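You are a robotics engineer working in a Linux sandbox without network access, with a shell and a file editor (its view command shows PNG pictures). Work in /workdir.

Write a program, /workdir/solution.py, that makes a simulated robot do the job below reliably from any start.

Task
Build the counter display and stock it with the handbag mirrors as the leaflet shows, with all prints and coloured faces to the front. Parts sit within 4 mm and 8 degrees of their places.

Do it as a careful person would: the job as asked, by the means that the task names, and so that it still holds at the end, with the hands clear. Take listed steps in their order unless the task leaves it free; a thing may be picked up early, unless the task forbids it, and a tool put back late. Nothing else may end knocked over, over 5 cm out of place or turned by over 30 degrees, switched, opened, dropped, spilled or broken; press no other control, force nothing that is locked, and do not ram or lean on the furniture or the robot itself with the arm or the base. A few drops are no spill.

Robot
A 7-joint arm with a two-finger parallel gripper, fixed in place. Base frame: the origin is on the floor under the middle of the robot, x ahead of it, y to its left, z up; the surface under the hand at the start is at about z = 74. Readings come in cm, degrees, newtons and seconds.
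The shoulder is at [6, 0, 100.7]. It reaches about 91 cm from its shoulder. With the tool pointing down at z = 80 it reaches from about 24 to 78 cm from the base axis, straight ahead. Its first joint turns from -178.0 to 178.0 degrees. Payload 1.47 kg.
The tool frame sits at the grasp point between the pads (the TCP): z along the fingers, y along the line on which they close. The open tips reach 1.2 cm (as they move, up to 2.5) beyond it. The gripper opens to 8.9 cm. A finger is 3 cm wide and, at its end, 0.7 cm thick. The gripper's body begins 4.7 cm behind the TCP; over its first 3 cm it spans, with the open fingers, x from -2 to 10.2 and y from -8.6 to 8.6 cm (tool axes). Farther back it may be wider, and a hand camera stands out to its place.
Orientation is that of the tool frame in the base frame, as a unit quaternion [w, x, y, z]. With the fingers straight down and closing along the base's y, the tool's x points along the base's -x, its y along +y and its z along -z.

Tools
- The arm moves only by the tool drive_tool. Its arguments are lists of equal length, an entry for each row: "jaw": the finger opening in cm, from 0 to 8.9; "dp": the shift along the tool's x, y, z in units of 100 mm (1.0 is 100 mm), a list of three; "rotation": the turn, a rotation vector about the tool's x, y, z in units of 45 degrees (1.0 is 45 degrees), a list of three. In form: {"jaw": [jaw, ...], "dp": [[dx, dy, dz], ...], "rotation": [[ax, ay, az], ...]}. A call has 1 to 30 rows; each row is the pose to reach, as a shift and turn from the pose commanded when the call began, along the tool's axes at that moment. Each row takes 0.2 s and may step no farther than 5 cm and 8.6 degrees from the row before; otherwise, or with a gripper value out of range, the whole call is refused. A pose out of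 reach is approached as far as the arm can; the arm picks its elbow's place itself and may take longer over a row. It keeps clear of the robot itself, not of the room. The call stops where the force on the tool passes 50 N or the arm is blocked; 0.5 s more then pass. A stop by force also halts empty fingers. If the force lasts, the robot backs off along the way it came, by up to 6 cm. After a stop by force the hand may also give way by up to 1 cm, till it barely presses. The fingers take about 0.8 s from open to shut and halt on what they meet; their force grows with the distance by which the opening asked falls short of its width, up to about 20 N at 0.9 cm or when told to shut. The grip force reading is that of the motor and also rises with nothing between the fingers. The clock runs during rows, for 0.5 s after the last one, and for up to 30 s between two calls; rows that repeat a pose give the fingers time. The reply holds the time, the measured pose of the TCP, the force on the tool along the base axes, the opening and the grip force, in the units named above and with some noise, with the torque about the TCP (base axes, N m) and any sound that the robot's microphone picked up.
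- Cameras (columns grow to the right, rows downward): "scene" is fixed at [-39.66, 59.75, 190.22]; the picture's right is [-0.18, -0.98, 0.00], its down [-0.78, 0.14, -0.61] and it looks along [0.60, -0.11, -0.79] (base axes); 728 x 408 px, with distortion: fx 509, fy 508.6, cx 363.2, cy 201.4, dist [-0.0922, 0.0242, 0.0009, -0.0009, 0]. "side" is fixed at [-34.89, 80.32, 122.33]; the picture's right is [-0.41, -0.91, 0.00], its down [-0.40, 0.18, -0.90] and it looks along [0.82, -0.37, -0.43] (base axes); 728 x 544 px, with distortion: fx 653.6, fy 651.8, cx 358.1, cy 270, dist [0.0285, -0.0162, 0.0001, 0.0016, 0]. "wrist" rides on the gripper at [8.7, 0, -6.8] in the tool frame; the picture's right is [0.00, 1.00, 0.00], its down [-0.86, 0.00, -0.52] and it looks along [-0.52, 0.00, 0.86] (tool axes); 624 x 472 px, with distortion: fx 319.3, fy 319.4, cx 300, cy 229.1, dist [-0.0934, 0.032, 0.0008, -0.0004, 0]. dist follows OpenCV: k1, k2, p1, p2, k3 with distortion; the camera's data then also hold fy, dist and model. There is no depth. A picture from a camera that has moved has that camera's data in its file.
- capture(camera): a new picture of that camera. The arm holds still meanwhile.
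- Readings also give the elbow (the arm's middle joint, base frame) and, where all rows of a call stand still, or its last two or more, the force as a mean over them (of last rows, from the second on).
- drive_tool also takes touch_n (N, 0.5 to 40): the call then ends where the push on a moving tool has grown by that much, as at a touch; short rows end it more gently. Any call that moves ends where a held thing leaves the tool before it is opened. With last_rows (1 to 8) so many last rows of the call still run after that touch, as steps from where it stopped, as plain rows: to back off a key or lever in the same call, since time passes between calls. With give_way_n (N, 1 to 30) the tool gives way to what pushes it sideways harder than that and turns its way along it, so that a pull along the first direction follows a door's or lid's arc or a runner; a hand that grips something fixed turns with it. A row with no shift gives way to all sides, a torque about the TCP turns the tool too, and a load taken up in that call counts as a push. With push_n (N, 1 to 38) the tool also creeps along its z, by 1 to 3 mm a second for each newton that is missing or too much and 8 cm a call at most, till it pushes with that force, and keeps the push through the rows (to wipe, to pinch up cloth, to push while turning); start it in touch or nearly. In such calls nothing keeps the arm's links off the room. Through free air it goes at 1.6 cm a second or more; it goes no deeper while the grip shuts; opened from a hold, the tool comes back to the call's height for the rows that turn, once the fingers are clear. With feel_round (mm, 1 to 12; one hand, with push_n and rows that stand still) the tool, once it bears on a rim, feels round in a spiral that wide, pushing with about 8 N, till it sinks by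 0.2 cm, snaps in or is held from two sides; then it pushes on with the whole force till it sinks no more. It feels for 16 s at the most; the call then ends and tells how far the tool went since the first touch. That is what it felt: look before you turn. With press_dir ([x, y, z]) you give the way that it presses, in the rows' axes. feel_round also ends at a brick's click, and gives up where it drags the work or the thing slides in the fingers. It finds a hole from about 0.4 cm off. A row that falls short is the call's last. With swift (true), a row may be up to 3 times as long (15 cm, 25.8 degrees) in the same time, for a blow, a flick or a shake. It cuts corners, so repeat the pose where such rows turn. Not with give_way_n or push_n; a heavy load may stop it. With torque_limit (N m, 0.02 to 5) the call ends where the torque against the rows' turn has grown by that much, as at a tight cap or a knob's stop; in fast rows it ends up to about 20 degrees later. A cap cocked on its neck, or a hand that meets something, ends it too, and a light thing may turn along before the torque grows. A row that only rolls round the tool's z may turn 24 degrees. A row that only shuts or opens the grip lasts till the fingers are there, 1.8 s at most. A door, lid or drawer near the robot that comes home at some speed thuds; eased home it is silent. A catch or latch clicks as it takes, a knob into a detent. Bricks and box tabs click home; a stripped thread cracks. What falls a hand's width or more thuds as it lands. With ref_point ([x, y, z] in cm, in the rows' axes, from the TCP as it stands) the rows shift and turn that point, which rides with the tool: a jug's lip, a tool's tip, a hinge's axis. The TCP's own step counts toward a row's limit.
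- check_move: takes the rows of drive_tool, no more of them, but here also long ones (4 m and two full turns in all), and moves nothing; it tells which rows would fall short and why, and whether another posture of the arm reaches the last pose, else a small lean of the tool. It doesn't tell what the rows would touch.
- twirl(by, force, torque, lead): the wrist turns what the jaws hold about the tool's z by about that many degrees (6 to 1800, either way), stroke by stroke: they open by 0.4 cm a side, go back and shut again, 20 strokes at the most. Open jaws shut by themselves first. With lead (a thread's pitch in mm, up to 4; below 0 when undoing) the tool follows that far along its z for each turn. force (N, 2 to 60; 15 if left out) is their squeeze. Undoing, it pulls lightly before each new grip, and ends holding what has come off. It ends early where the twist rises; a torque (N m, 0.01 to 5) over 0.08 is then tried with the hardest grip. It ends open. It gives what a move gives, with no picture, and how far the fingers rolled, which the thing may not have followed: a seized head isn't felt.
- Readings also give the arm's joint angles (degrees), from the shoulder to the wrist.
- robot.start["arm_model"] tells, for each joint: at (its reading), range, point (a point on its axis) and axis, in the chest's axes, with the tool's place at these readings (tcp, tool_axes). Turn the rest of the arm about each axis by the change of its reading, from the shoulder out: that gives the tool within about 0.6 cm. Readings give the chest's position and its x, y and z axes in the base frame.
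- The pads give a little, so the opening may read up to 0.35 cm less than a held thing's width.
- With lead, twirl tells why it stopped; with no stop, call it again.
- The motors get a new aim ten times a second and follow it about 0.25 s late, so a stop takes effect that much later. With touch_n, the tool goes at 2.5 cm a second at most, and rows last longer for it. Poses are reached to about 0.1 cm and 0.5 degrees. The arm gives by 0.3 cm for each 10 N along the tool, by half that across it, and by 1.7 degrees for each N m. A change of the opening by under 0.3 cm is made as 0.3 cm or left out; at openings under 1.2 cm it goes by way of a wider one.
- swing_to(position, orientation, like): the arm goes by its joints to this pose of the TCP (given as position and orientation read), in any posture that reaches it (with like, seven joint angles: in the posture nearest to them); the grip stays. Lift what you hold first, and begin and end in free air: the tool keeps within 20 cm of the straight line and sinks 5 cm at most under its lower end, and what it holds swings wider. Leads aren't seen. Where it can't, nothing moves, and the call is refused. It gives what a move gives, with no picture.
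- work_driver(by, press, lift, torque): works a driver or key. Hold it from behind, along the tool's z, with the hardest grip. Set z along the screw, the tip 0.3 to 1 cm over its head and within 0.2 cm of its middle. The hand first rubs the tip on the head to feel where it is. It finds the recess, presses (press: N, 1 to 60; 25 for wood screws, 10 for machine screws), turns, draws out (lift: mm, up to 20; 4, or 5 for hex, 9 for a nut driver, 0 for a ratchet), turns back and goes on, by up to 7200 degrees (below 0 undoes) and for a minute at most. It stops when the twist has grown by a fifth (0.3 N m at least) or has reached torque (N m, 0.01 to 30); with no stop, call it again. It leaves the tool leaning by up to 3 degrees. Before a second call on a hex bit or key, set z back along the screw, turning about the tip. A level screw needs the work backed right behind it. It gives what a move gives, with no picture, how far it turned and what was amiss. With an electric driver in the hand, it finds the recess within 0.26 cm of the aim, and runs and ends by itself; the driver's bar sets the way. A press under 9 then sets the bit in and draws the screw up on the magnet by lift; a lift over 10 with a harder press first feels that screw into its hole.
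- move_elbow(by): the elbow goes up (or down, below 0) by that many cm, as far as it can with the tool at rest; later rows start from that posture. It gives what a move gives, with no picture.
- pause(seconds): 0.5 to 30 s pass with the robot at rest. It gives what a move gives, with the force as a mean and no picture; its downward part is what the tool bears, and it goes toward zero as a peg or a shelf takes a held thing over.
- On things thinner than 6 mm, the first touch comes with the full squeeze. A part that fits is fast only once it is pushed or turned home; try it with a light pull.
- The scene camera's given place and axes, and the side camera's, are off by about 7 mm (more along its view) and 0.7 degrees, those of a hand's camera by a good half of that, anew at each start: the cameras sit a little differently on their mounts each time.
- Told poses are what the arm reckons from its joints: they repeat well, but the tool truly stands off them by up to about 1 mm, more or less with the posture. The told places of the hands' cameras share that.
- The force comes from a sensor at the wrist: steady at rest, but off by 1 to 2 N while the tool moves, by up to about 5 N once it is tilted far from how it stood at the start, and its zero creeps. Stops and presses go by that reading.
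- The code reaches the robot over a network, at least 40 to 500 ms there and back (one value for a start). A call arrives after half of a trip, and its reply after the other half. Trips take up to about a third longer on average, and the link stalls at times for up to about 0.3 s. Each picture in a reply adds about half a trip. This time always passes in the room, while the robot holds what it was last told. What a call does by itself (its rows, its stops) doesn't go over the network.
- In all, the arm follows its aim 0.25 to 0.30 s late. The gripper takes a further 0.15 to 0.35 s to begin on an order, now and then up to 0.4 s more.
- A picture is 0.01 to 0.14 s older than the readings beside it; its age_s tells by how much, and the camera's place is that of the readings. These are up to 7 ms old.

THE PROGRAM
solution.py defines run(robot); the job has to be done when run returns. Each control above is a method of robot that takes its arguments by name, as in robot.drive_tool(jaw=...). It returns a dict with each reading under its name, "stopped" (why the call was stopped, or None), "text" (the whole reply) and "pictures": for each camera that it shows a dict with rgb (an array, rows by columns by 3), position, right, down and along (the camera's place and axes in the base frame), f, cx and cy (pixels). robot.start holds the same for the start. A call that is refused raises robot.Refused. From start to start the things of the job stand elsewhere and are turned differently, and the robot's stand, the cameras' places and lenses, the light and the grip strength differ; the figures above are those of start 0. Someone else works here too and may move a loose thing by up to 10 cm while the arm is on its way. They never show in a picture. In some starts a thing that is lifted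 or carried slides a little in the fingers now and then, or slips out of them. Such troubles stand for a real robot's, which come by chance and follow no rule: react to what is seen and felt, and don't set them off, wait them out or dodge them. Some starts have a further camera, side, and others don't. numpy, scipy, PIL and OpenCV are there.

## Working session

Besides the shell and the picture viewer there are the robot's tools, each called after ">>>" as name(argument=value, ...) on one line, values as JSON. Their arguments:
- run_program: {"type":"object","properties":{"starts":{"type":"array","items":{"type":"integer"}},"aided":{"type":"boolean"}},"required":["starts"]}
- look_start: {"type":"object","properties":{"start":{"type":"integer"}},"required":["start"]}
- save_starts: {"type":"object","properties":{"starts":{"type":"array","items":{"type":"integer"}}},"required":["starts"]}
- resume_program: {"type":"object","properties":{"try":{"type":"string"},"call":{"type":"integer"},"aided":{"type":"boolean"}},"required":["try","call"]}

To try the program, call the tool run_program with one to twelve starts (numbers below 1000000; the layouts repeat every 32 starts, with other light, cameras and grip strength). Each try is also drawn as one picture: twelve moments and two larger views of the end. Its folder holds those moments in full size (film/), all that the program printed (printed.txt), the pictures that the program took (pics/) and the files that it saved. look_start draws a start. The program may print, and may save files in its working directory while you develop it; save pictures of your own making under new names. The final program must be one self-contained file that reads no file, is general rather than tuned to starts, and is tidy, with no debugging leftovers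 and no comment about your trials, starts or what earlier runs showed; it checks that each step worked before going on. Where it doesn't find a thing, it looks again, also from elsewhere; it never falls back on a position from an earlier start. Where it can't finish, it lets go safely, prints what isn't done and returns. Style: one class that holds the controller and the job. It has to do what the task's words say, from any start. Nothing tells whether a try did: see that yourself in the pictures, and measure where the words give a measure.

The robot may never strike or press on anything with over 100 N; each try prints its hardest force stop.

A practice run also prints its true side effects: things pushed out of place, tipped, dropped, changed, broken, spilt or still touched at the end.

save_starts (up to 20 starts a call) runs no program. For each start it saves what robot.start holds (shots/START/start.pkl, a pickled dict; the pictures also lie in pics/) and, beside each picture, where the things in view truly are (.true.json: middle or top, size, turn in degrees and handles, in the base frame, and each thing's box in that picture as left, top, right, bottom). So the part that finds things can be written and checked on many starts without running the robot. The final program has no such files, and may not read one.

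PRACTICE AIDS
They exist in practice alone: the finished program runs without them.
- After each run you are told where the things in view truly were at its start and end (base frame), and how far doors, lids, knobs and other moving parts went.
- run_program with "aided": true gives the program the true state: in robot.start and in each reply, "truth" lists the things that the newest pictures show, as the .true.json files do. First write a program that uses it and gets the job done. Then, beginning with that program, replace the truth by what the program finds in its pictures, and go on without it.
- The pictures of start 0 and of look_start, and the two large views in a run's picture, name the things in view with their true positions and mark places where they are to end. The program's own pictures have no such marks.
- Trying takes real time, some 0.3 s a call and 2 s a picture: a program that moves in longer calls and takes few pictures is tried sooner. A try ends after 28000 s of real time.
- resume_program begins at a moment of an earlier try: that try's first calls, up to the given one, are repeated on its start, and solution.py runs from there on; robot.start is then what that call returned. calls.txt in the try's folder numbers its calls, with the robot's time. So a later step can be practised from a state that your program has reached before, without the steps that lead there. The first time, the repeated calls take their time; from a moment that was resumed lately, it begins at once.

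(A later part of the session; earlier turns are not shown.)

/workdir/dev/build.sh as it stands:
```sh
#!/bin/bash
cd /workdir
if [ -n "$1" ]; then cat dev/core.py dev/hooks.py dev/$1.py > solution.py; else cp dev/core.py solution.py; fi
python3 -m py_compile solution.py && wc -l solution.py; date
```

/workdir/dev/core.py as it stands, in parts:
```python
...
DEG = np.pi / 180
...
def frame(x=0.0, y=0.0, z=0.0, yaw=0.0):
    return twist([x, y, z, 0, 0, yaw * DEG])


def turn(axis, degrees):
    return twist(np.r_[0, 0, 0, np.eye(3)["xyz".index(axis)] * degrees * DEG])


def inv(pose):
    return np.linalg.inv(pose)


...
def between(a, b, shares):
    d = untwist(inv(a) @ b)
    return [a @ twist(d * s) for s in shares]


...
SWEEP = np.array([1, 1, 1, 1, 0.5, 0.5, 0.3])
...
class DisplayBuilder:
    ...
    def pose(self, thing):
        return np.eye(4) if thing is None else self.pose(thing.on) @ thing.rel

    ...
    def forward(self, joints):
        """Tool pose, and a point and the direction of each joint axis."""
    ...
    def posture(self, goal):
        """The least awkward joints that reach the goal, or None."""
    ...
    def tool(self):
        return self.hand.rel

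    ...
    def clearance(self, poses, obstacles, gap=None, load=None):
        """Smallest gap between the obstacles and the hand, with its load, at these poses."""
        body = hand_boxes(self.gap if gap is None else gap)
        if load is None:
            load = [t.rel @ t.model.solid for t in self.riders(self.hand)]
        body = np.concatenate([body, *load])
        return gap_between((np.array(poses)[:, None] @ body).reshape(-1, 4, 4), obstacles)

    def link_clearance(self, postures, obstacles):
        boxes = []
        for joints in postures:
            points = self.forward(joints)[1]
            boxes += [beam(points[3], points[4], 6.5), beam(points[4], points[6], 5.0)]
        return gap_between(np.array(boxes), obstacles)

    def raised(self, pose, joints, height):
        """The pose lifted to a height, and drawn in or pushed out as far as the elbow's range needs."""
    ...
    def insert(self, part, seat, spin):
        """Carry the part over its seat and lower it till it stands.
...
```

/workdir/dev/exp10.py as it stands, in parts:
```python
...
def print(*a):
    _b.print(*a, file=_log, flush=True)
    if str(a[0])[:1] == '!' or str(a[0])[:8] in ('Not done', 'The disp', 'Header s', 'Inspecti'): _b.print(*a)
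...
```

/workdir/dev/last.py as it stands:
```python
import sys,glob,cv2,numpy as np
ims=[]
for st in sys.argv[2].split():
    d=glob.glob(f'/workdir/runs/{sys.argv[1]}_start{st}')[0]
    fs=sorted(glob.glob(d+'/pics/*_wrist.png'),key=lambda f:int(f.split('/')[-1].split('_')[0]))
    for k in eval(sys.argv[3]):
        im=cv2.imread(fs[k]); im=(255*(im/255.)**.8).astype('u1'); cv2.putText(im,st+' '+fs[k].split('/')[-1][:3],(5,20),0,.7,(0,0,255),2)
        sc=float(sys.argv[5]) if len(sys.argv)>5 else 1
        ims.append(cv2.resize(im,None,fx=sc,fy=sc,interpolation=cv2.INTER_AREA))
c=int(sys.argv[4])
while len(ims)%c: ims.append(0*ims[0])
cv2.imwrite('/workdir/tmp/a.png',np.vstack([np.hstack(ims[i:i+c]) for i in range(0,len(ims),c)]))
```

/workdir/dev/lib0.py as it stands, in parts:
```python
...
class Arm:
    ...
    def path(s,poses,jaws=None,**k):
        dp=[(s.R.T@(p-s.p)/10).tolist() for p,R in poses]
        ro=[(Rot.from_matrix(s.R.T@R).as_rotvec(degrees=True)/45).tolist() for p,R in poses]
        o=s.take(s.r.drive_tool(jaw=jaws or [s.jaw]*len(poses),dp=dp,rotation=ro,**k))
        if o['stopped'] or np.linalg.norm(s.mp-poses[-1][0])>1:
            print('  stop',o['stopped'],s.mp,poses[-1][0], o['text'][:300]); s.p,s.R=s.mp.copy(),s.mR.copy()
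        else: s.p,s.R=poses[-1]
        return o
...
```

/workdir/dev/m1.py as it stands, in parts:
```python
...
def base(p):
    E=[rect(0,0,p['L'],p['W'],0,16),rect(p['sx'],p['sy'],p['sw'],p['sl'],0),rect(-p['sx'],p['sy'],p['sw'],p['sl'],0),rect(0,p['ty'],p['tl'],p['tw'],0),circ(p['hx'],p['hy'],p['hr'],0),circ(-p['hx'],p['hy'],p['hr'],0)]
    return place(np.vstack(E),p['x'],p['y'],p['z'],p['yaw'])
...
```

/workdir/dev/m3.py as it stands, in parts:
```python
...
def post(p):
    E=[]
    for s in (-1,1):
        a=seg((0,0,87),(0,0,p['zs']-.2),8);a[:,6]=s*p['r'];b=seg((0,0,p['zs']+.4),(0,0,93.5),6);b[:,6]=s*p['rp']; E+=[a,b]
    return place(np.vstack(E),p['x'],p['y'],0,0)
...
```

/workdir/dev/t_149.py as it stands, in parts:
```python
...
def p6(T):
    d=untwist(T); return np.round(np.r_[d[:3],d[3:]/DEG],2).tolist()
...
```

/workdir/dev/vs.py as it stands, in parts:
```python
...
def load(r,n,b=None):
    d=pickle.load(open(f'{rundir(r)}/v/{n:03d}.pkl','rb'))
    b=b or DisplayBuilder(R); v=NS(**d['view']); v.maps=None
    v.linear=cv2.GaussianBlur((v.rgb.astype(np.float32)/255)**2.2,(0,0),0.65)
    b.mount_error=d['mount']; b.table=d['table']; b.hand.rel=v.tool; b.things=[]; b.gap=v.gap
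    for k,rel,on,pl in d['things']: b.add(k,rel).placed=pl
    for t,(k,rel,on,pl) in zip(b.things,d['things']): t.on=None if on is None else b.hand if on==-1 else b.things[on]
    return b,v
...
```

>>> run_program(starts=[209,210,211,212,213,214], aided=true)

```text
start 209: the program ran to its end; ended at 1209 s after 680 calls; force stops 0; side effects: none; picture: runs/032_start209/film.png
truly, at the start (base frame, cm): display base middle [53.5, 34.0, 75.0], turned -137.0 degrees; stepped side middle [39.3, 52.2, 80.4], turned -59.0 degrees; sign post middle [35.6, 56.4, 84.3], turned 121.0 degrees; stepped side middle [41.9, 47.9, 80.4], turned -59.0 degrees; sign post middle [38.1, 61.6, 84.3], turned 121.0 degrees; slotted step middle [54.8, -2.4, 74.9], turned 137.0 degrees; slotted step middle [62.0, -0.6, 74.9], turned -48.0 degrees; slotted step middle [70.2, 3.4, 74.9], turned -47.0 degrees; header sign middle [74.4, 24.1, 76.7], turned -36.0 degrees; price ticket middle [73.2, 11.0, 76.5], turned -43.0 degrees; handbag mirror middle [11.1, 43.0, 77.6], turned -52.0 degrees; handbag mirror middle [14.4, 45.6, 77.6], turned -52.0 degrees; handbag mirror middle [17.7, 48.2, 77.6], turned -52.0 degrees; handbag mirror middle [19.1, 39.7, 77.6], turned -52.0 degrees; handbag mirror middle [22.4, 42.3, 77.6], turned -52.0 degrees; handbag mirror middle [15.8, 37.1, 77.6], turned -52.0 degrees
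truly, at the end (base frame, cm): display base middle [53.5, 34.0, 75.0], turned -137.0 degrees; stepped side middle [45.3, 26.4, 80.1], turned -137.0 degrees; sign post middle [65.2, 33.9, 84.4], turned 163.0 degrees; stepped side middle [61.7, 41.7, 80.1], turned -137.0 degrees; sign post middle [52.8, 22.4, 84.4], turned -166.0 degrees; slotted step middle [53.6, 34.1, 82.0], turned 43.0 degrees; slotted step middle [56.4, 31.1, 85.0], turned -137.0 degrees; slotted step middle [50.7, 37.1, 79.0], turned -137.0 degrees; header sign middle [59.0, 28.2, 93.9], turned -137.0 degrees; price ticket middle [48.0, 40.1, 76.8], turned -137.0 degrees; handbag mirror middle [48.7, 29.6, 84.7], turned -137.0 degrees; handbag mirror middle [51.5, 26.5, 87.7], turned -137.0 degrees; handbag mirror middle [61.3, 35.8, 87.7], turned -137.0 degrees; handbag mirror middle [58.5, 38.6, 84.7], turned -137.0 degrees; handbag mirror middle [53.5, 34.1, 84.7], turned -137.0 degrees; handbag mirror middle [56.3, 31.1, 87.7], turned -137.0 degrees
! skew 1 blind True
Inspection: the header is not in its place.
The display is built and stocked.
! t 1208.4 views 172

start 210: the program ran to its end; ended at 1143 s after 680 calls; force stops 0; side effects: none; picture: runs/032_start210/film.png
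truly, at the start (base frame, cm): display base middle [47.8, 35.5, 75.0], turned -43.0 degrees; stepped side middle [30.8, 60.6, 80.4], turned -26.0 degrees; sign post middle [25.4, 62.1, 84.3], turned 154.0 degrees; stepped side middle [35.3, 58.4, 80.4], turned -26.0 degrees; sign post middle [24.6, 67.8, 84.3], turned 154.0 degrees; slotted step middle [41.4, 11.7, 74.9], turned -52.0 degrees; slotted step middle [58.8, 4.4, 74.9], turned -42.0 degrees; slotted step middle [66.9, 10.7, 74.9], turned -38.0 degrees; header sign middle [75.2, 25.1, 77.2], turned -50.0 degrees; price ticket middle [71.6, 22.1, 76.5], turned -50.0 degrees; handbag mirror middle [8.0, 48.5, 77.6], turned -57.0 degrees; handbag mirror middle [11.5, 50.8, 77.6], turned -57.0 degrees; handbag mirror middle [15.0, 53.1, 77.6], turned -57.0 degrees; handbag mirror middle [15.6, 44.5, 77.6], turned -57.0 degrees; handbag mirror middle [19.1, 46.9, 77.6], turned -57.0 degrees; handbag mirror middle [12.1, 42.2, 77.6], turned -57.0 degrees
truly, at the end (base frame, cm): display base middle [47.8, 35.5, 75.0], turned -43.0 degrees; stepped side middle [55.9, 27.8, 80.1], turned -43.0 degrees; sign post middle [47.1, 47.2, 84.4], turned 136.0 degrees; stepped side middle [39.7, 43.2, 80.1], turned -43.0 degrees; sign post middle [59.5, 35.5, 84.4], turned 77.0 degrees; slotted step middle [50.7, 38.6, 85.0], turned -43.0 degrees; slotted step middle [44.9, 32.5, 79.0], turned -43.0 degrees; slotted step middle [47.8, 35.5, 82.0], turned -44.0 degrees; header sign middle [53.3, 41.4, 93.9], turned -43.0 degrees; price ticket middle [42.1, 29.6, 76.8], turned -43.0 degrees; handbag mirror middle [50.7, 38.5, 87.7], turned -44.0 degrees; handbag mirror middle [55.6, 33.9, 87.7], turned -44.0 degrees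; handbag mirror middle [45.8, 43.1, 87.7], turned -44.0 degrees; handbag mirror middle [43.0, 40.1, 84.7], turned -44.0 degrees; handbag mirror middle [47.9, 35.5, 84.7], turned -44.0 degrees; handbag mirror middle [52.8, 30.9, 84.7], turned -44.0 degrees
! skew 1 blind False
Header sign: the header stands beside its place.
The display is built and stocked.
! t 1143.0 views 169

start 211: the program ran to its end; ended at 1054 s after 631 calls; force stops 0; side effects: none; picture: runs/032_start211/film.png
truly, at the start (base frame, cm): display base middle [43.2, 37.8, 75.0], turned -37.0 degrees; stepped side middle [32.1, 62.5, 80.4], turned -54.0 degrees; sign post middle [28.0, 66.4, 84.3], turned 126.0 degrees; stepped side middle [35.0, 58.5, 80.4], turned -54.0 degrees; sign post middle [30.0, 71.8, 84.3], turned 126.0 degrees; slotted step middle [47.9, 11.5, 74.9], turned 135.0 degrees; slotted step middle [63.0, 9.3, 74.9], turned -45.0 degrees; slotted step middle [66.0, 14.8, 74.9], turned -45.0 degrees; header sign middle [73.1, 32.5, 76.7], turned 145.0 degrees; price ticket middle [67.2, 21.9, 76.5], turned -47.0 degrees; handbag mirror middle [7.1, 57.1, 77.6], turned -58.0 degrees; handbag mirror middle [10.7, 59.4, 77.6], turned -58.0 degrees; handbag mirror middle [14.2, 61.6, 77.6], turned -58.0 degrees; handbag mirror middle [14.7, 53.0, 77.6], turned -58.0 degrees; handbag mirror middle [18.2, 55.3, 77.6], turned -58.0 degrees; handbag mirror middle [11.1, 50.8, 77.6], turned -58.0 degrees
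truly, at the end (base frame, cm): display base middle [43.2, 37.8, 75.0], turned -37.0 degrees; stepped side middle [52.0, 31.0, 80.1], turned -38.0 degrees; sign post middle [41.3, 49.4, 84.5], turned -66.0 degrees; stepped side middle [34.3, 44.6, 80.1], turned -37.0 degrees; sign post middle [54.8, 39.0, 84.4], turned 143.0 degrees; slotted step middle [40.6, 34.6, 79.0], turned -37.0 degrees; slotted step middle [43.2, 37.8, 82.0], turned -37.0 degrees; slotted step middle [45.7, 41.2, 85.0], turned -37.0 degrees; header sign middle [48.0, 44.2, 93.9], turned -37.0 degrees; price ticket middle [38.1, 31.3, 76.8], turned -38.0 degrees; handbag mirror middle [45.7, 41.1, 87.7], turned -36.0 degrees; handbag mirror middle [51.1, 37.2, 87.7], turned -37.0 degrees; handbag mirror middle [40.3, 45.2, 87.7], turned -38.0 degrees; handbag mirror middle [37.8, 41.9, 84.7], turned -37.0 degrees; handbag mirror middle [45.9, 30.5, 81.7], turned -38.0 degrees; handbag mirror middle [35.2, 38.6, 81.7], turned -37.0 degrees
! skew -1 blind True
Inspection: the header is not in its place.
The display is built and stocked.
! t 1054.3 views 155

start 212: the program ran to its end; ended at 1138 s after 670 calls; force stops 0; side effects: none; picture: runs/032_start212/film.png
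truly, at the start (base frame, cm): display base middle [43.2, -1.0, 75.0], turned 88.0 degrees; stepped side middle [59.0, 32.3, 80.4], turned -102.0 degrees; sign post middle [59.2, 37.9, 84.3], turned 78.0 degrees; stepped side middle [58.0, 27.4, 80.4], turned -102.0 degrees; sign post middle [64.5, 40.0, 84.3], turned 78.0 degrees; slotted step middle [31.6, -29.3, 74.9], turned -91.0 degrees; slotted step middle [37.7, -32.5, 74.9], turned -89.0 degrees; slotted step middle [46.9, -31.4, 74.9], turned -87.0 degrees; header sign middle [66.6, -28.8, 76.7], turned 101.0 degrees; price ticket middle [58.2, -32.4, 76.5], turned -84.0 degrees; handbag mirror middle [33.1, 36.5, 77.6], turned -78.0 degrees; handbag mirror middle [37.2, 37.4, 77.6], turned -78.0 degrees; handbag mirror middle [41.3, 38.2, 77.6], turned -78.0 degrees; handbag mirror middle [38.7, 30.0, 77.6], turned -78.0 degrees; handbag mirror middle [42.8, 30.9, 77.6], turned -78.0 degrees; handbag mirror middle [34.6, 29.2, 77.6], turned -78.0 degrees
truly, at the end (base frame, cm): display base middle [43.2, -1.0, 75.0], turned 88.0 degrees; stepped side middle [43.6, 10.1, 80.1], turned 88.0 degrees; sign post middle [35.4, -8.2, 84.4], turned -2.0 degrees; stepped side middle [42.9, -12.3, 80.1], turned 88.0 degrees; sign post middle [35.5, 7.8, 84.5], turned 58.0 degrees; slotted step middle [39.1, -0.9, 85.0], turned 88.0 degrees; slotted step middle [47.5, -1.2, 79.0], turned -92.0 degrees; slotted step middle [43.3, -1.0, 82.0], turned -92.0 degrees; header sign middle [35.4, -0.6, 93.9], turned 89.0 degrees; price ticket middle [51.4, -1.3, 76.8], turned 87.0 degrees; handbag mirror middle [39.2, -1.0, 87.7], turned 88.0 degrees; handbag mirror middle [39.4, 5.7, 87.7], turned 88.0 degrees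; handbag mirror middle [38.9, -7.6, 87.7], turned 88.0 degrees; handbag mirror middle [43.2, -7.8, 84.7], turned 88.0 degrees; handbag mirror middle [43.4, -1.1, 84.7], turned 88.0 degrees; handbag mirror middle [43.6, 5.6, 84.7], turned 88.0 degrees
! skew -1 blind False
Inspection: the header is not in its place.
The display is built and stocked.
! t 1137.6 views 170

start 213: the program ran to its end; ended at 1478 s after 939 calls; force stops 0; side effects: none; picture: runs/032_start213/film.png
truly, at the start (base frame, cm): display base middle [49.8, 0.7, 75.0], turned -29.0 degrees; stepped side middle [53.9, 31.9, 80.4], turned -76.0 degrees; sign post middle [51.6, 36.9, 84.3], turned 104.0 degrees; stepped side middle [55.2, 27.0, 80.4], turned -76.0 degrees; sign post middle [55.5, 41.2, 84.3], turned 104.0 degrees; slotted step middle [28.9, -0.1, 74.9], turned 93.0 degrees; slotted step middle [31.1, -29.9, 74.9], turned -87.0 degrees; slotted step middle [40.9, -33.2, 74.9], turned -95.0 degrees; header sign middle [65.2, -26.2, 76.7], turned -83.0 degrees; price ticket middle [50.4, -33.9, 76.5], turned -78.0 degrees; handbag mirror middle [30.8, 39.0, 77.6], turned -100.0 degrees; handbag mirror middle [35.0, 38.2, 77.6], turned -100.0 degrees; handbag mirror middle [39.1, 37.5, 77.6], turned -100.0 degrees; handbag mirror middle [33.7, 30.9, 77.6], turned -100.0 degrees; handbag mirror middle [37.8, 30.1, 77.6], turned -100.0 degrees; handbag mirror middle [29.5, 31.6, 77.6], turned -100.0 degrees
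truly, at the end (base frame, cm): display base middle [49.8, 0.7, 75.0], turned -29.0 degrees; stepped side middle [59.7, -4.8, 80.1], turned -29.0 degrees; sign post middle [46.1, 11.7, 84.4], turned -89.0 degrees; stepped side middle [40.0, 6.1, 80.1], turned -28.0 degrees; sign post middle [60.3, 4.4, 84.4], turned -6.0 degrees; slotted step middle [51.9, 4.3, 85.0], turned 151.0 degrees; slotted step middle [49.9, 0.7, 82.0], turned -29.0 degrees; slotted step middle [47.9, -3.0, 79.0], turned 151.0 degrees; header sign middle [53.7, 7.6, 93.9], turned -29.0 degrees; price ticket middle [45.9, -6.6, 76.8], turned -29.0 degrees; handbag mirror middle [52.0, 4.3, 87.7], turned -28.0 degrees; handbag mirror middle [57.9, 1.2, 87.7], turned -29.0 degrees; handbag mirror middle [49.9, 0.7, 84.7], turned -29.0 degrees; handbag mirror middle [44.1, 3.9, 84.7], turned -29.0 degrees; handbag mirror middle [46.1, 7.5, 87.7], turned -29.0 degrees; handbag mirror middle [55.9, -2.5, 84.7], turned -28.0 degrees
! skew 1 blind True
Inspection: the header is not in its place.
The display is built and stocked.
! t 1477.6 views 233

start 214: the program ran to its end; ended at 969 s after 555 calls; force stops 0; side effects: none; picture: runs/032_start214/film.png
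truly, at the start (base frame, cm): display base middle [50.6, 11.6, 75.0], turned -6.0 degrees; stepped side middle [60.3, 34.4, 80.4], turned -87.0 degrees; sign post middle [59.0, 39.8, 84.3], turned 93.0 degrees; stepped side middle [60.5, 29.4, 80.4], turned -87.0 degrees; sign post middle [63.7, 43.2, 84.3], turned 93.0 degrees; slotted step middle [33.6, -25.9, 74.9], turned -87.0 degrees; slotted step middle [41.4, -25.1, 74.9], turned -95.0 degrees; slotted step middle [54.2, -3.9, 74.9], turned -177.0 degrees; header sign middle [65.8, -19.0, 76.7], turned 87.0 degrees; price ticket middle [54.1, -24.5, 76.5], turned -82.0 degrees; handbag mirror middle [33.7, 44.7, 77.6], turned -86.0 degrees; handbag mirror middle [37.9, 45.0, 77.6], turned -86.0 degrees; handbag mirror middle [42.1, 45.3, 77.6], turned -86.0 degrees; handbag mirror middle [38.5, 37.5, 77.6], turned -86.0 degrees; handbag mirror middle [42.6, 37.8, 77.6], turned -86.0 degrees; handbag mirror middle [34.3, 37.2, 77.6], turned -86.0 degrees
truly, at the end (base frame, cm): display base middle [50.6, 11.6, 75.0], turned -6.0 degrees; stepped side middle [61.7, 10.4, 80.1], turned -6.0 degrees; sign post middle [42.9, 20.4, 84.5], turned -96.0 degrees; stepped side middle [39.5, 12.7, 80.1], turned -6.0 degrees; sign post middle [59.9, 18.7, 84.5], turned -6.0 degrees; slotted step middle [50.6, 11.6, 82.0], turned -6.0 degrees; slotted step middle [50.2, 7.4, 79.0], turned 174.0 degrees; slotted step middle [51.0, 15.8, 85.0], turned 174.0 degrees; header sign middle [51.4, 19.5, 93.9], turned -6.0 degrees; price ticket middle [49.8, 3.4, 76.8], turned -6.0 degrees; handbag mirror middle [51.1, 15.7, 87.7], turned -5.0 degrees; handbag mirror middle [50.2, 7.5, 81.7], turned -5.0 degrees; handbag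 mirror middle [44.3, 16.4, 87.7], turned -5.0 degrees; handbag mirror middle [57.8, 15.1, 87.7], turned -6.0 degrees; handbag mirror middle [56.9, 6.7, 81.7], turned -6.0 degrees; handbag mirror middle [43.6, 8.1, 81.7], turned -6.0 degrees
! skew 1 blind False
Header sign: the header is not in its place.
The display is built and stocked.
! t 969.1 views 139
```

```bash
cd /workdir && dev/build.sh >/dev/null; python3 dev/st.py 32 | cut -c1-700; python3 dev/last.py 032 "212 213" "[-4,-2,-1]" 3 0.75
```

```text
## 032_start209
   rigsid >seat c0 w0.8g0 [4 tries]
   botste >seat c1 w3.6g0 <step is not where it was.> F(v35 0.82 0.1 0:0) >seat c1 w3.6g1
   pintop >seat c1 w3.4g0 [5 tries]
   blutop >seat c1 w3.4g0 <blue slipped out of fingers.> F(v104 0.62 0.1 0:1) >seat c1 w3.4g0
   ins <header is not in its place.>
## 032_start210
   rigpos >seat c0 w1.4g0 <there is no clear way.> >slot 2 c9 w1.4g0 >seat c0 w1.4g0 <there is no clear way.> >slot 2 c9 w1.4g0 >seat c0 w1.4g0 <there is no clear way.> >slot 2 c9 w1.4g0 >seat c0 w1.4g0 <there is no clear way.> >slot 2 c9 w1.4g0 >seat c0 w1.4g0 <there is no clear way.> >slot 2 c9 w1.4g0 >seat c0 w1.4g0
   heasig >seat c1 w0.5g0 <header stands beside its place.> F(v101 0.88 0.2 0:0) >seat c0 w0.5g0
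## 032_start211
   blutop >seat c1 w3.4g0 [13 tries]
   ins <header is not in its place.>
## 032_start212
   rigsid >seat c0 w0.8g0 [4 tries]
   botste >seat c1 w3.6g0 <step is not where it was.> F(v34 0.91 0.1 0:0) >seat c1 w3.6g0
   topste >seat c1 w3.6g0 <step slipped out of fingers.> F(v57 0.91 0.1 0:0) >seat c1 w3.6g0
   ins <header is not in its place.>
   heasig F(v153 0.89 0.1 12:12) >seat c0 w0.5g0 [4 tries]
## 032_start213
   lefsid >seat c0 w0.8g0 [4 tries]
   pintop >seat c1 w3.4g0 <arm did not arrive (None).> >slot 2 c8 w3.4g0 >seat c1 w3.4g0 <pink does not go in.> >slot 5 c8 w3.4g0 >seat c1 w3.4g0 <pink does not go in.> >slot 5 c9 w3.4g0 >seat c1 w3.4g0 [3 tries]
   ins <header is not in its place.>
   heasig F(v208 0.87 0.2 12:12) >seat c0 w0.5g0 [12 tries]
## 032_start214
   heasig >seat c0 w0.5g0 <header is not in its place.> F(v71 0.82 0.1 3:3) >seat c0 w0.5g0
```

View /workdir/tmp/a.png

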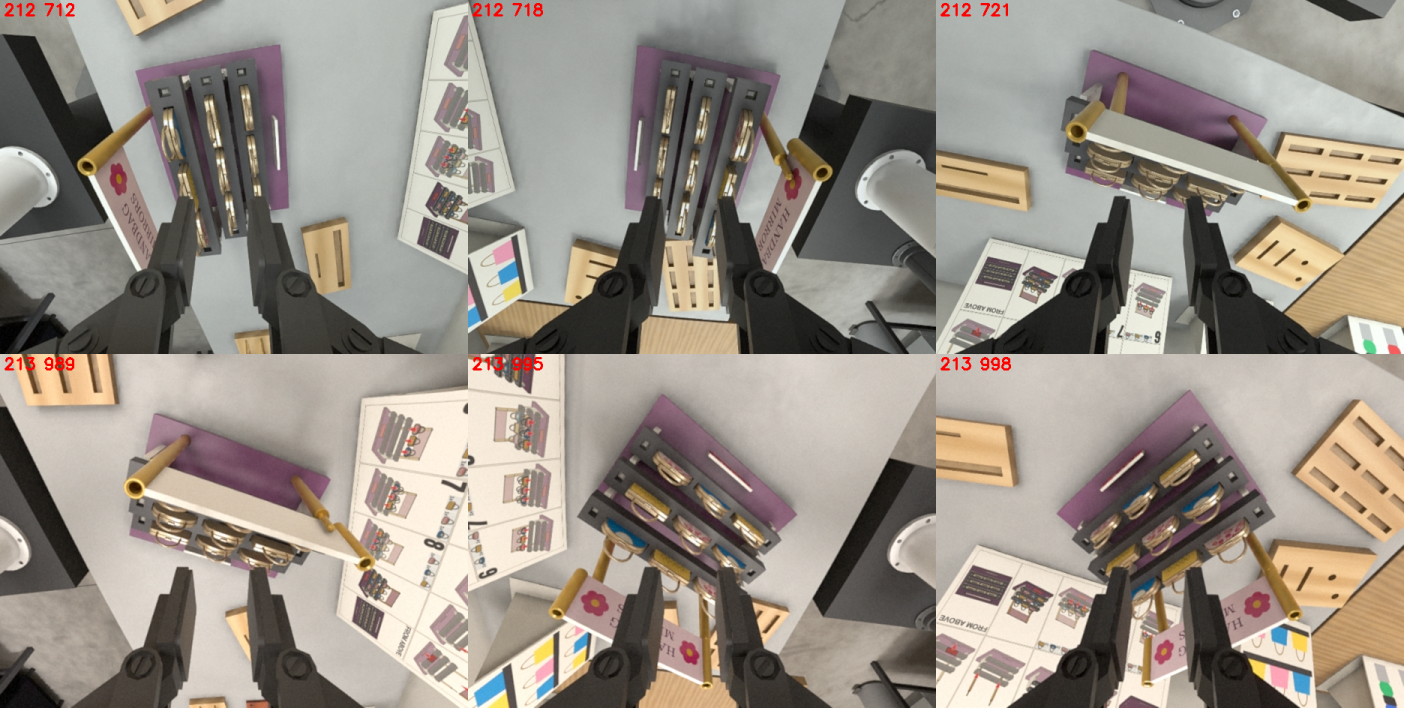

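```bash
cd /workdir; awk '/== right post/,/== price ticket/' runs/032_start210/log.txt | grep -v "fit \|glide\|reply" | cut -c1-230 | head -50; echo; awk '/== blue mirror of the top/,/== blue mirror of the mid/' runs/032_start211/log.txt | grep -v "reply\|0.5 {" | cut -c1-170 | head -60
```

```text
== right post t 286.2
 plan post -> right post cost 0.36 pinch [0.0, 0.0, 14.4] w 1.4 gcost 0.0 look [-0.98  0.    0.17] z [-0.17  0.   -0.98] worldz [-0.16  0.08 -0.98] -> [ 0.05 -0.16 -0.99] open 3.2 0.2s
     shut 1.4 24.2 [-0.35 -0.12  0.02]
     TRUTH v51 sign post off(tool axes) [ 0.19 -0.01  0.18] dz -0.14 tilt 0 vs 0 yaw -0 gap 1.4
Right post: there is no clear way.
 plan post -> slot 2 cost 9.31 pinch [0.0, 0.0, 14.4] w 1.4 gcost 0.0 look [-0.98  0.    0.17] z [-0.17  0.   -0.98] worldz [-0.16  0.08 -0.98] -> [ 0.07  0.16 -0.98] open 3.2 5.6s
   swing OFF 0 dt 7.9 [67.0, 44.0, 8.0, 50.0, 4.0, 84.0, -82.0] [73.0, 28.0, -0.0, 82.0, -2.0, 60.0, 10.0] [74.0, 28.0, -1.0, 82.0, -1.0, 60.0, 10.0]
     TRUTH v52 sign post off(tool axes) [ 0.05 -0.01  0.09] dz -0.08 tilt 0 vs 0 yaw -0 gap 1.4
     TRUTH v53 sign post off(tool axes) [ 0.16 -0.07  0.19] dz -0.16 tilt 0 vs 0 yaw -0 gap 1.4
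     seated [-0.09, -0.01, 0.05, -0.15, -0.14, 0.01]
 plan post -> right post cost 0.19 pinch [0.0, 0.0, 14.4] w 1.4 gcost 0.0 look [-1.  0. -0.] z [ 0.  0. -1.] worldz [ 0.  0. -1.] -> [ 0.  0. -1.] open 3.2 0.2s
     shut 1.4 23.9 [0.03 0.2  0.11]
     TRUTH v57 sign post off(tool axes) [ 0.27 -0.08  0.03] dz -0.03 tilt 0 vs 1 yaw -0 gap 1.4
Right post: there is no clear way.
 plan post -> slot 2 cost 9.24 pinch [0.0, 0.0, 14.4] w 1.4 gcost 0.0 look [-1.  0. -0.] z [ 0.  0. -1.] worldz [ 0.    0.01 -1.  ] -> [-0.    0.01 -1.  ] open 3.2 5.3s
     TRUTH v58 sign post off(tool axes) [0.26 0.   0.09] dz -0.09 tilt 0 vs 1 yaw 0 gap 1.4
     TRUTH v59 sign post off(tool axes) [0.2  0.01 0.11] dz -0.10 tilt 0 vs 1 yaw 0 gap 1.4
     seated [-0.08, -0.02, -0.04, -0.09, 0.44, -0.27]
 plan post -> right post cost 0.19 pinch [0.0, 0.0, 14.4] w 1.4 gcost 0.0 look [-0. -1. -0.] z [ 0.  0. -1.] worldz [-0.  0. -1.] -> [ 0.  0. -1.] open 3.2 0.2s
     shut 1.4 24.3 [ 0.05  0.19 -0.03]
     TRUTH v63 sign post off(tool axes) [0.04 0.15 0.18] dz -0.18 tilt 0 vs 0 yaw 0 gap 1.4
Right post: there is no clear way.
 plan post -> slot 2 cost 9.24 pinch [0.0, 0.0, 14.4] w 1.4 gcost 0.0 look [-0. -1. -0.] z [ 0.  0. -1.] worldz [ 0.  0. -1.] -> [-0.  0. -1.] open 3.2 5.0s
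     TRUTH v64 sign post off(tool axes) [ 0.15 -0.03  0.12] dz -0.12 tilt 0 vs 0 yaw 1 gap 1.4
     TRUTH v65 sign post off(tool axes) [ 0.07 -0.03  0.15] dz -0.15 tilt 0 vs 0 yaw 1 gap 1.4
     seated [-0.06, -0.02, 0.03, 0.01, -0.28, 0.34]
 plan post -> right post cost 0.19 pinch [0.0, 0.0, 14.4] w 1.4 gcost 0.0 look [ 1. -0. -0.] z [-0.  0. -1.] worldz [-0.  0. -1.] -> [ 0.  0. -1.] open 3.2 0.2s
     shut 1.4 24.0 [-0.07  0.02  0.22]
     TRUTH v69 sign post off(tool axes) [0.04 0.12 0.12] dz -0.12 tilt 0 vs 0 yaw 1 gap 1.4
Right post: there is no clear way.
 plan post -> slot 2 cost 9.24 pinch [0.0, 0.0, 14.4] w 1.4 gcost 0.0 look [ 1. -0. -0.] z [-0.  0. -1.] worldz [ 0. -0. -1.] -> [-0. -0. -1.] open 3.2 7.0s
     TRUTH v70 sign post off(tool axes) [ 0.14 -0.    0.2 ] dz -0.20 tilt 0 vs 0 yaw 1 gap 1.4
     TRUTH v71 sign post off(tool axes) [0.11 0.   0.15] dz -0.15 tilt 0 vs 0 yaw 1 gap 1.4
     seated [0.01, -0.06, 0.04, 0.12, -0.02, 0.32]
 plan post -> right post cost 0.19 pinch [0.0, 0.0, 14.4] w 1.4 gcost 0.0 look [ 0.  1. -0.] z [-0. -0. -1.] worldz [-0. -0. -1.] -> [ 0.  0. -1.] open 3.2 0.3s
   swing OFF 6 dt 2.6 [71.0, 43.0, 3.0, 45.0, -2.0, 93.0, -51.0] [73.0, 43.0, 0.0, 44.0, 0.0, 94.0, -142.0] [70.0, 43.0, 6.0, 42.0, -5.0, 94.0, -140.0]
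     shut 1.4 23.7 [-0.14 -0.09  0.1 ]
     TRUTH v75 sign post off(tool axes) [0.09 0.11 0.16] dz -0.16 tilt 0 vs 0 yaw 1 gap 1.4
Right post: there is no clear way.
 plan post -> slot 2 cost 9.37 pinch [0.0, 0.0, 14.4] w 1.4 gcost 0.0 look [ 0.  1. -0.] z [-0. -0. -1.] worldz [-0. -0. -1.] -> [-0. -0. -1.] open 3.2 5.1s
     TRUTH v76 sign post off(tool axes) [0.08 0.11 0.11] dz -0.11 tilt 0 vs 0 yaw 1 gap 1.4
     TRUTH v77 sign post off(tool axes) [0.01 0.08 0.2 ] dz -0.20 tilt 0 vs 0 yaw 1 gap 1.4
     seated [0.05, -0.09, 0.02, -0.14, -0.13, -0.13]
 plan post -> right post cost 0.33 pinch [0.0, 0.0, 14.4] w 1.4 gcost 0.0 look [-0.98  0.   -0.17] z [ 0.17  0.   -0.98] worldz [-0.1   0.14 -0.99] -> [-0.04 -0.16 -0.99] open 3.2 0.0s
     shut 1.4 23.9 [-0.1  -0.36 -0.16]
     TRUTH v81 sign post off(tool axes) [ 0.01 -0.04  0.12] dz -0.12 tilt 0 vs 0 yaw 1 gap 1.4
     TRUTH v82 sign post off(tool axes) [ 0.21 -0.01  0.07] dz -0.10 tilt 0 vs 0 yaw 0 gap 1.4
     TRUTH v83 sign post off(tool axes) [ 0.22 -0.09  0.06] dz -0.10 tilt 0 vs 0 yaw 0 gap 1.4
     seated [0.0, -0.0, 0.06, 0.11, 0.01, 0.01]


== blue mirror of the top row t 503.2
 plan blue -> blue mirror of the top row cost 0.86 pinch [0.0, 0.25, 4.7] w 3.4 gcost 0 look [-0. -1. -0.] z [ 0.  0. -1.] worldz [ 0.  0. -1.] -> [-0.  0. -1.] open 4.8 
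   fit mirror rack+7 v[79] share 0.64 n 1051 d [-0.02, -0.01, -0.02, -0.01, 0.01, 0.01] 0.3s
   fit blue+0 v[79] share 0.52 n 106 d [0.02, 0.0, -0.01, -0.0, 0.12, -0.39] 0.0s
   fit mirror rack+7 v[80] share 0.63 n 649 d [0.01, 0.02, 0.01, -0.01, -0.02, -0.01] 0.2s
   fit blue+0 v[80] share 0.60 n 97 d [-0.02, 0.01, -0.0, -0.02, 0.13, -0.0] 0.0s
     shut 3.49 28.0 [ 0.17  0.32 -0.03]
     TRUTH v81 handbag mirror off(tool axes) [-0.   -0.05 -0.07] dz 0.07 tilt 0 vs 0 yaw 0 gap 3.49
   fit blue*+0 v[81] share 0.75 n 95 d [-0.02, -0.02, -0.01, 0.06, -0.09, -0.02] 0.0s
   fit blue*+0 v[81] share 0.74 n 95 d [0.0, -0.01, -0.64, 0.23, -0.25, 0.2] 0.2s
     TRUTH v82 handbag mirror off(tool axes) [ 0.    0.03 -0.07] dz 0.07 tilt 1 vs 0 yaw -0 gap 3.49
   fit base+11 v[82] share 0.68 n 1165 d [-0.03, 0.03, 0.0, 0.05, 0.05, -0.01] 0.2s
   fit step+2 v[82] share 0.67 n 446 d [0.01, -0.04, -0.0, -0.39, 0.1, -0.17] 0.0s
   fit blue*+0 v[82] share 0.44 n 95 d [-0.0, -0.04, -0.01, -0.03, 0.13, 0.05] 0.0s
   fit blue*+0 v[82] share 0.53 n 95 d [0.01, 0.03, -0.72, -0.96, 1.25, -0.97] 0.0s
   fit blue*+0 v[82] share 0.52 n 95 d [0.22, -0.0, -0.3, -0.29, 0.19, -0.8] 0.0s
     TRUTH v83 handbag mirror off(tool axes) [-0.04 -0.   -0.01] dz 0.01 tilt 1 vs 1 yaw -0 gap 3.49
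   fit base+11 v[83] share 0.68 n 1011 d [-0.02, -0.04, 0.04, -0.0, 0.01, 0.04] 0.2s
   fit step+2 v[83] share 0.61 n 368 d [-0.02, -0.02, 0.01, 0.39, -0.17, 0.01] 0.1s
   fit blue*+0 v[83] share 0.65 n 95 d [-0.0, -0.03, -0.0, -0.02, 0.14, -0.13] 0.0s
   fit blue*+0 v[83] share 0.64 n 95 d [-0.01, -0.03, -0.65, -0.15, 0.62, -0.07] 0.0s
     glide 0.1 {'touch_n': 5} err [0.01, 0.08, 1.92, 0.07, -0.46, -0.01] F [ 0.1 -0.1  0.2]
     TRUTH v84 handbag mirror off(tool axes) [-0.03  0.   -0.09] dz 0.09 tilt 1 vs 0 yaw 0 gap 3.43
   fit base+11 v[84] share 0.69 n 1009 d [0.01, 0.02, -0.01, -0.0, -0.03, 0.02] 0.2s
   fit step+2 v[84] share 0.64 n 362 d [0.0, 0.02, -0.01, 0.24, 0.04, -0.0] 0.1s
   fit blue*+0 v[84] share 0.65 n 94 d [-0.0, -0.02, -0.0, 0.0, 0.15, -0.06] 0.0s
   fit blue*+0 v[84] share 0.65 n 95 d [-0.0, -0.04, -0.66, -0.4, 0.64, -0.35] 0.0s
     glide 0.1 {'touch_n': 5} err [0.07, 0.06, 1.95, 0.32, -0.46, 0.09] F [-0.1  0.   0.4]
     TRUTH v85 handbag mirror off(tool axes) [-0.04 -0.03 -0.1 ] dz 0.10 tilt 0 vs 0 yaw 0 gap 3.43
   fit base+11 v[85] share 0.68 n 1001 d [0.02, 0.01, 0.0, 0.01, -0.02, -0.02] 0.3s
   fit step+2 v[85] share 0.63 n 365 d [0.01, 0.01, -0.01, 0.13, 0.09, 0.04] 0.1s
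   fit blue*+0 v[85] share 0.65 n 95 d [-0.0, -0.03, -0.0, -0.1, 0.11, -0.08] 0.0s
   fit blue*+0 v[85] share 0.66 n 95 d [-0.0, -0.04, -0.65, -0.37, 0.58, -0.14] 0.0s
     glide 0.1 {'touch_n': 5} err [0.09, 0.07, 1.94, -0.08, -0.3, 0.11] F [0.  0.2 0.5]
     TRUTH v86 handbag mirror off(tool axes) [ 0.01 -0.02 -0.07] dz 0.07 tilt 1 vs 1 yaw 0 gap 3.43
   fit base+11 v[86] share 0.70 n 989 d [-0.03, -0.01, -0.01, 0.01, -0.01, 0.01] 0.2s
   fit step+2 v[86] share 0.66 n 355 d [0.0, 0.01, -0.01, 0.09, 0.07, -0.03] 0.1s
   fit blue*+0 v[86] share 0.64 n 94 d [-0.0, -0.02, -0.0, -0.05, 0.14, -0.08] 0.0s
   fit blue*+0 v[86] share 0.64 n 95 d [-0.0, -0.04, -0.65, -0.38, 0.6, -0.21] 0.0s
     glide 0.1 {'touch_n': 5} err [0.02, 0.05, 1.98, 0.02, -0.5, 0.11] F [ 0.1 -0.3  0.3]
     TRUTH v87 handbag mirror off(tool axes) [ 0.02 -0.01 -0.03] dz 0.03 tilt 1 vs 1 yaw 0 gap 3.43
   fit base+11 v[87] share 0.63 n 999 d [0.02, 0.01, 0.03, -0.07, 0.03, 0.02] 0.3s
   fit step+2 v[87] share 0.63 n 360 d [0.0, 0.05, -0.01, 0.08, -0.05, 0.29] 0.1s
   fit blue*+0 v[87] share 0.65 n 95 d [-0.0, -0.02, -0.0, -0.05, 0.13, -0.04] 0.0s
   fit blue*+0 v[87] share 0.65 n 95 d [-0.01, -0.04, -0.65, -0.3, 0.62, -0.13] 0.0s
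     glide 0.1 {'touch_n': 5} err [0.03, 0.07, 1.95, 0.06, -0.43, 0.18] F [0.1 0.1 0.5]
     TRUTH v88 handbag mirror off(tool axes) [-0.03  0.01 -0.02] dz 0.02 tilt 1 vs 1 yaw 0 gap 3.43
   fit base+11 v[88] share 0.69 n 986 d [0.01, -0.03, -0.0, -0.01, -0.03, -0.01] 0.2s
   fit step+2 v[88] share 0.67 n 355 d [0.0, 0.01, 0.0, 0.16, 0.04, -0.01] 0.1s
   fit blue*+0 v[88] share 0.63 n 94 d [-0.0, -0.02, -0.0, -0.03, 0.12, -0.11] 0.0s
   fit blue*+0 v[88] share 0.65 n 95 d [-0.0, -0.04, -0.66, -0.34, 0.64, -0.3] 0.0s
     glide 0.1 {'touch_n': 5} err [-0.01, 0.08, 1.93, -0.0, -0.42, -0.06] F [0.4 0.1 0.6]
     TRUTH v89 handbag mirror off(tool axes) [-0.03  0.03 -0.09] dz 0.09 tilt 1 vs 1 yaw -0 gap 3.43
   fit base+11 v[89] share 0.69 n 1010 d [-0.01, -0.0, -0.0, -0.01, -0.03, -0.02] 0.2s
   fit step+2 v[89] share 0.64 n 363 d [0.0, 0.01, -0.0, 0.02, -0.06, -0.05] 0.1s
   fit blue*+0 v[89] share 0.63 n 95 d [-0.0, -0.02, -0.0, -0.03, 0.12, -0.04] 0.0s
   fit blue*+0 v[89] share 0.65 n 95 d [-0.0, -0.04, -0.66, -0.24, 0.64, -0.15] 0.0s
     glide 0.1 {'touch_n': 5} err [-0.01, 0.03, 2.0, 0.06, 0.26, 0.04] F [0.4 0.6 0.6]
     TRUTH v90 handbag mirror off(tool axes) [-0.03  0.06 -0.06] dz 0.07 tilt 1 vs 1 yaw -0 gap 3.43
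   fit base+11 v[90] share 0.69 n 1013 d [0.0, 0.01, -0.01, 0.01, -0.02, 0.01] 0.2s
```

```bash
cd /workdir && cat dev/t_route.py | head -40; grep -c "no clear way" runs/0{23,25,26,29,31,32}*/log.txt | grep -v ":0"; cat > dev/t_r210.py <<'E'
import sys
sys.path.insert(0,'/workdir/dev')
from vs import *
from t_149 import p6
b,v=load('32_210',57); b.joints=b.posture(b.tool); b.base=b.things[0]; post=b.held
print('tool',p6(b.tool),np.round(b.joints/DEG))
for t in b.things:
    if t.on is None or t.kind=='post': print(t.kind,p6(b.pose(t)))
seat=b.base.rel@frame(8.5,8,.7)
for spin in range(0,360,90):
  goal=seat@frame(z=6.4)@turn('z',spin)@inv(post.rel); end=b.posture(goal)
  if end is None: continue
  obstacles=b.obstacles(); print('goal',p6(goal),np.round(end/DEG))
  ends=[min(1.5,gap-0.3,0.4*gap) for gap in (b.clearance([p],obstacles) for p in (b.tool,goal))]; print(' ends',ends)
  for height in np.arange(4*(min(b.tool[2,3],goal[2,3])//4),b.table+56,4.0):
    start,first=b.raised(b.tool,b.joints,height); over,last=b.raised(goal,end,height)
    if start is None or over is None: print('  ',height,start is None,over is None); continue
    c=[b.clearance(between(low,high,np.linspace(0,1,14)),obstacles) for low,high in zip((b.tool,goal),(start,over))]
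    postures=np.linspace(first,last,3+int(np.abs((last-first)*SWEEP).max()/0.03))
    print('  ',height,np.round(start[:3,3]),np.round(c,2),round(b.clearance([b.forward(q)[0] for q in postures],obstacles),2),round(b.link_clearance(postures[::3],obstacles),2))
E
python3 dev/t_r210.py
```

```text
from vs import *
import pickle
R.start=pickle.load(open('/workdir/shots/17/start.pkl','rb'))
np.set_printoptions(precision=2,suppress=True,linewidth=170)
for n in (45,51):
    b,v=load('26_113',n)
    b.base=b.things[0]
    part=b.held
    b.joints=b.posture(b.tool); b.aim=b.tool
    print('joints',b.joints/DEG, b.tool[:3,3])
    seat=b.pose(b.base)@frame(-8.5,8,DECK-1.4)
    for a in range(0,360,30):
        goal=seat@frame(z=6.4)@turn('z',a)@inv(part.rel)
        end=b.posture(goal)
        if end is None: print(a,'none'); continue
        try:
            r=b.route(goal,end); print(a,'ok',r[1][:3,3],end/DEG)
        except NoWay:
            print(a,'noway',goal[:3,3],end/DEG)
            obstacles=b.obstacles()
            ends = [min(1.5, b.clearance([p], obstacles) - 0.3) for p in (b.tool, goal)]
            for height in np.arange(92,130,4.):
                (start, first), (over, last) = b.raised(b.tool, b.joints, height), b.raised(goal, end, height)
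                if start is None or over is None: print('   ',height,'None',start is None, over is None); continue
                cl=[b.clearance(between(low, high, np.linspace(0, 1, 14)), obstacles) for low,high in zip((b.tool,goal),(start,over))]
                postures = np.linspace(first, last, 3 + int(np.abs((last - first) * SWEEP).max() / 0.03))
                print('   ',height,np.array(ends),np.array(cl),start[:3,3],over[:3,3],round(b.clearance([b.forward(q)[0] for q in postures], obstacles),2),round(b.link_clearance(postures[::3], obstacles),2))
            break
runs/026_start113/log.txt:2
runs/032_start210/log.txt:5
tool [25.42, 61.8, 92.84, -152.5, -95.61, -0.53] [73. 38. -0. 70. -0. 72.  9.]
base [47.84, 35.48, 74.15, 0.27, 0.07, -43.48]
leaflet [70.37, 40.63, 74.4, 0.14, -0.29, -51.36]
plan [38.77, 71.8, 74.31, -0.07, -0.3, -36.3]
parts rack [29.04, 61.4, 74.12, 0.29, 0.19, -25.89]
post [47.21, 47.1, 74.91, 0.14, -0.07, -43.48]
post [25.51, 61.89, 77.48, 0.61, 0.14, -115.83]
mirror rack [15.69, 44.49, 74.04, -0.06, 0.02, 123.47]
sign rack [73.57, 23.59, 74.12, 0.1, -0.09, -50.21]
goal [59.49, 35.34, 96.61, 66.62, 167.08, 0.29] [  33.   35.   -0.   68.    0.   77. -103.]
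 ends [np.float64(0.3774549764377419), np.float64(0.5258527505666472)]
   92.0 [25. 62. 93.] [0.94 1.31] -0.4 6.0
   96.0 [25. 62. 96.] [0.94 1.31] -0.09 6.0
   100.0 [ 25.  62. 100.] [0.94 1.31] 0.29 6.0
   104.0 [ 25.  62. 104.] [0.94 1.31] 0.31 6.0
   108.0 [ 25.  59. 108.] [0.94 1.31] 0.18 6.0
   112.0 [ 24.  56. 112.] [0.94 0.43] 2.55 6.0
   116.0 [ 23.  53. 116.] [ 0.94 -0.02] 6.0 6.0
   120.0 [ 22.  50. 120.] [ 0.94 -0.02] 6.0 6.0
   124.0 [ 21.  47. 124.] [ 0.94 -0.59] 6.0 6.0
   128.0 [ 19.  42. 128.] [ 0.94 -0.02] 6.0 6.0
goal [59.49, 35.32, 96.61, -70.96, 165.06, 0.49] [ 37.  35.  -6.  68.   4.  76. 165.]
 ends [np.float64(0.3774549764377419), np.float64(0.5258527505666472)]
   92.0 [25. 62. 93.] [0.94 1.31] -0.66 6.0
   96.0 [25. 62. 96.] [0.94 1.31] -0.16 6.0
   100.0 [ 25.  62. 100.] [0.94 1.31] 0.38 6.0
   104.0 [ 25.  62. 104.] [0.94 1.31] 0.4 6.0
   108.0 [ 25.  59. 108.] [0.94 1.31] -0.23 6.0
   112.0 [ 24.  56. 112.] [0.94 0.43] 2.51 6.0
   116.0 [ 23.  53. 116.] [ 0.94 -0.02] 6.0 6.0
   120.0 [ 22.  50. 120.] [ 0.94 -0.02] 6.0 6.0
   124.0 [ 21.  47. 124.] [ 0.94 -0.59] 6.0 6.0
   128.0 [ 19.  42. 128.] [ 0.94 -0.02] 6.0 6.0
goal [59.5, 35.33, 96.61, -166.88, 66.54, 0.41] [33. 36.  0. 68.  0. 77. 77.]
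 ends [np.float64(0.3774549764377419), np.float64(0.5258527505666472)]
   92.0 [25. 62. 93.] [0.94 1.31] -0.35 6.0
   96.0 [25. 62. 96.] [0.94 1.31] -0.21 6.0
   100.0 [ 25.  62. 100.] [0.94 1.31] 0.26 6.0
   104.0 [ 25.  62. 104.] [0.94 1.31] 0.28 6.0
   108.0 [ 25.  59. 108.] [0.94 0.21] 0.2 6.0
   112.0 [ 24.  56. 112.] [0.94 0.43] 2.55 6.0
   116.0 [ 23.  53. 116.] [ 0.94 -0.02] 6.0 6.0
   120.0 [ 22.  50. 120.] [ 0.94 -0.02] 6.0 6.0
   124.0 [ 21.  47. 124.] [ 0.94 -0.59] 6.0 6.0
   128.0 [ 19.  42. 128.] [ 0.94 -0.02] 6.0 6.0
goal [59.5, 35.34, 96.61, -165.23, -71.03, 0.08] [ 33.  36.   0.  67.   0.  77. -13.]
 ends [np.float64(0.3774549764377419), np.float64(0.5258527505666452)]
   92.0 [25. 62. 93.] [0.94 1.31] -0.08 6.0
   96.0 [25. 62. 96.] [0.94 1.31] -0.1 6.0
   100.0 [ 25.  62. 100.] [0.94 1.31] 0.46 6.0
   104.0 [ 25.  62. 104.] [0.94 1.31] 0.48 6.0
   108.0 [ 25.  59. 108.] [0.94 0.21] 0.05 6.0
   112.0 [ 24.  56. 112.] [0.94 0.43] 2.57 6.0
   116.0 [ 23.  53. 116.] [ 0.94 -0.02] 6.0 6.0
   120.0 [ 22.  50. 120.] [ 0.94 -0.02] 6.0 6.0
   124.0 [ 21.  47. 124.] [ 0.94 -0.59] 6.0 6.0
   128.0 [ 19.  42. 128.] [ 0.94 -0.02] 6.0 6.0
```

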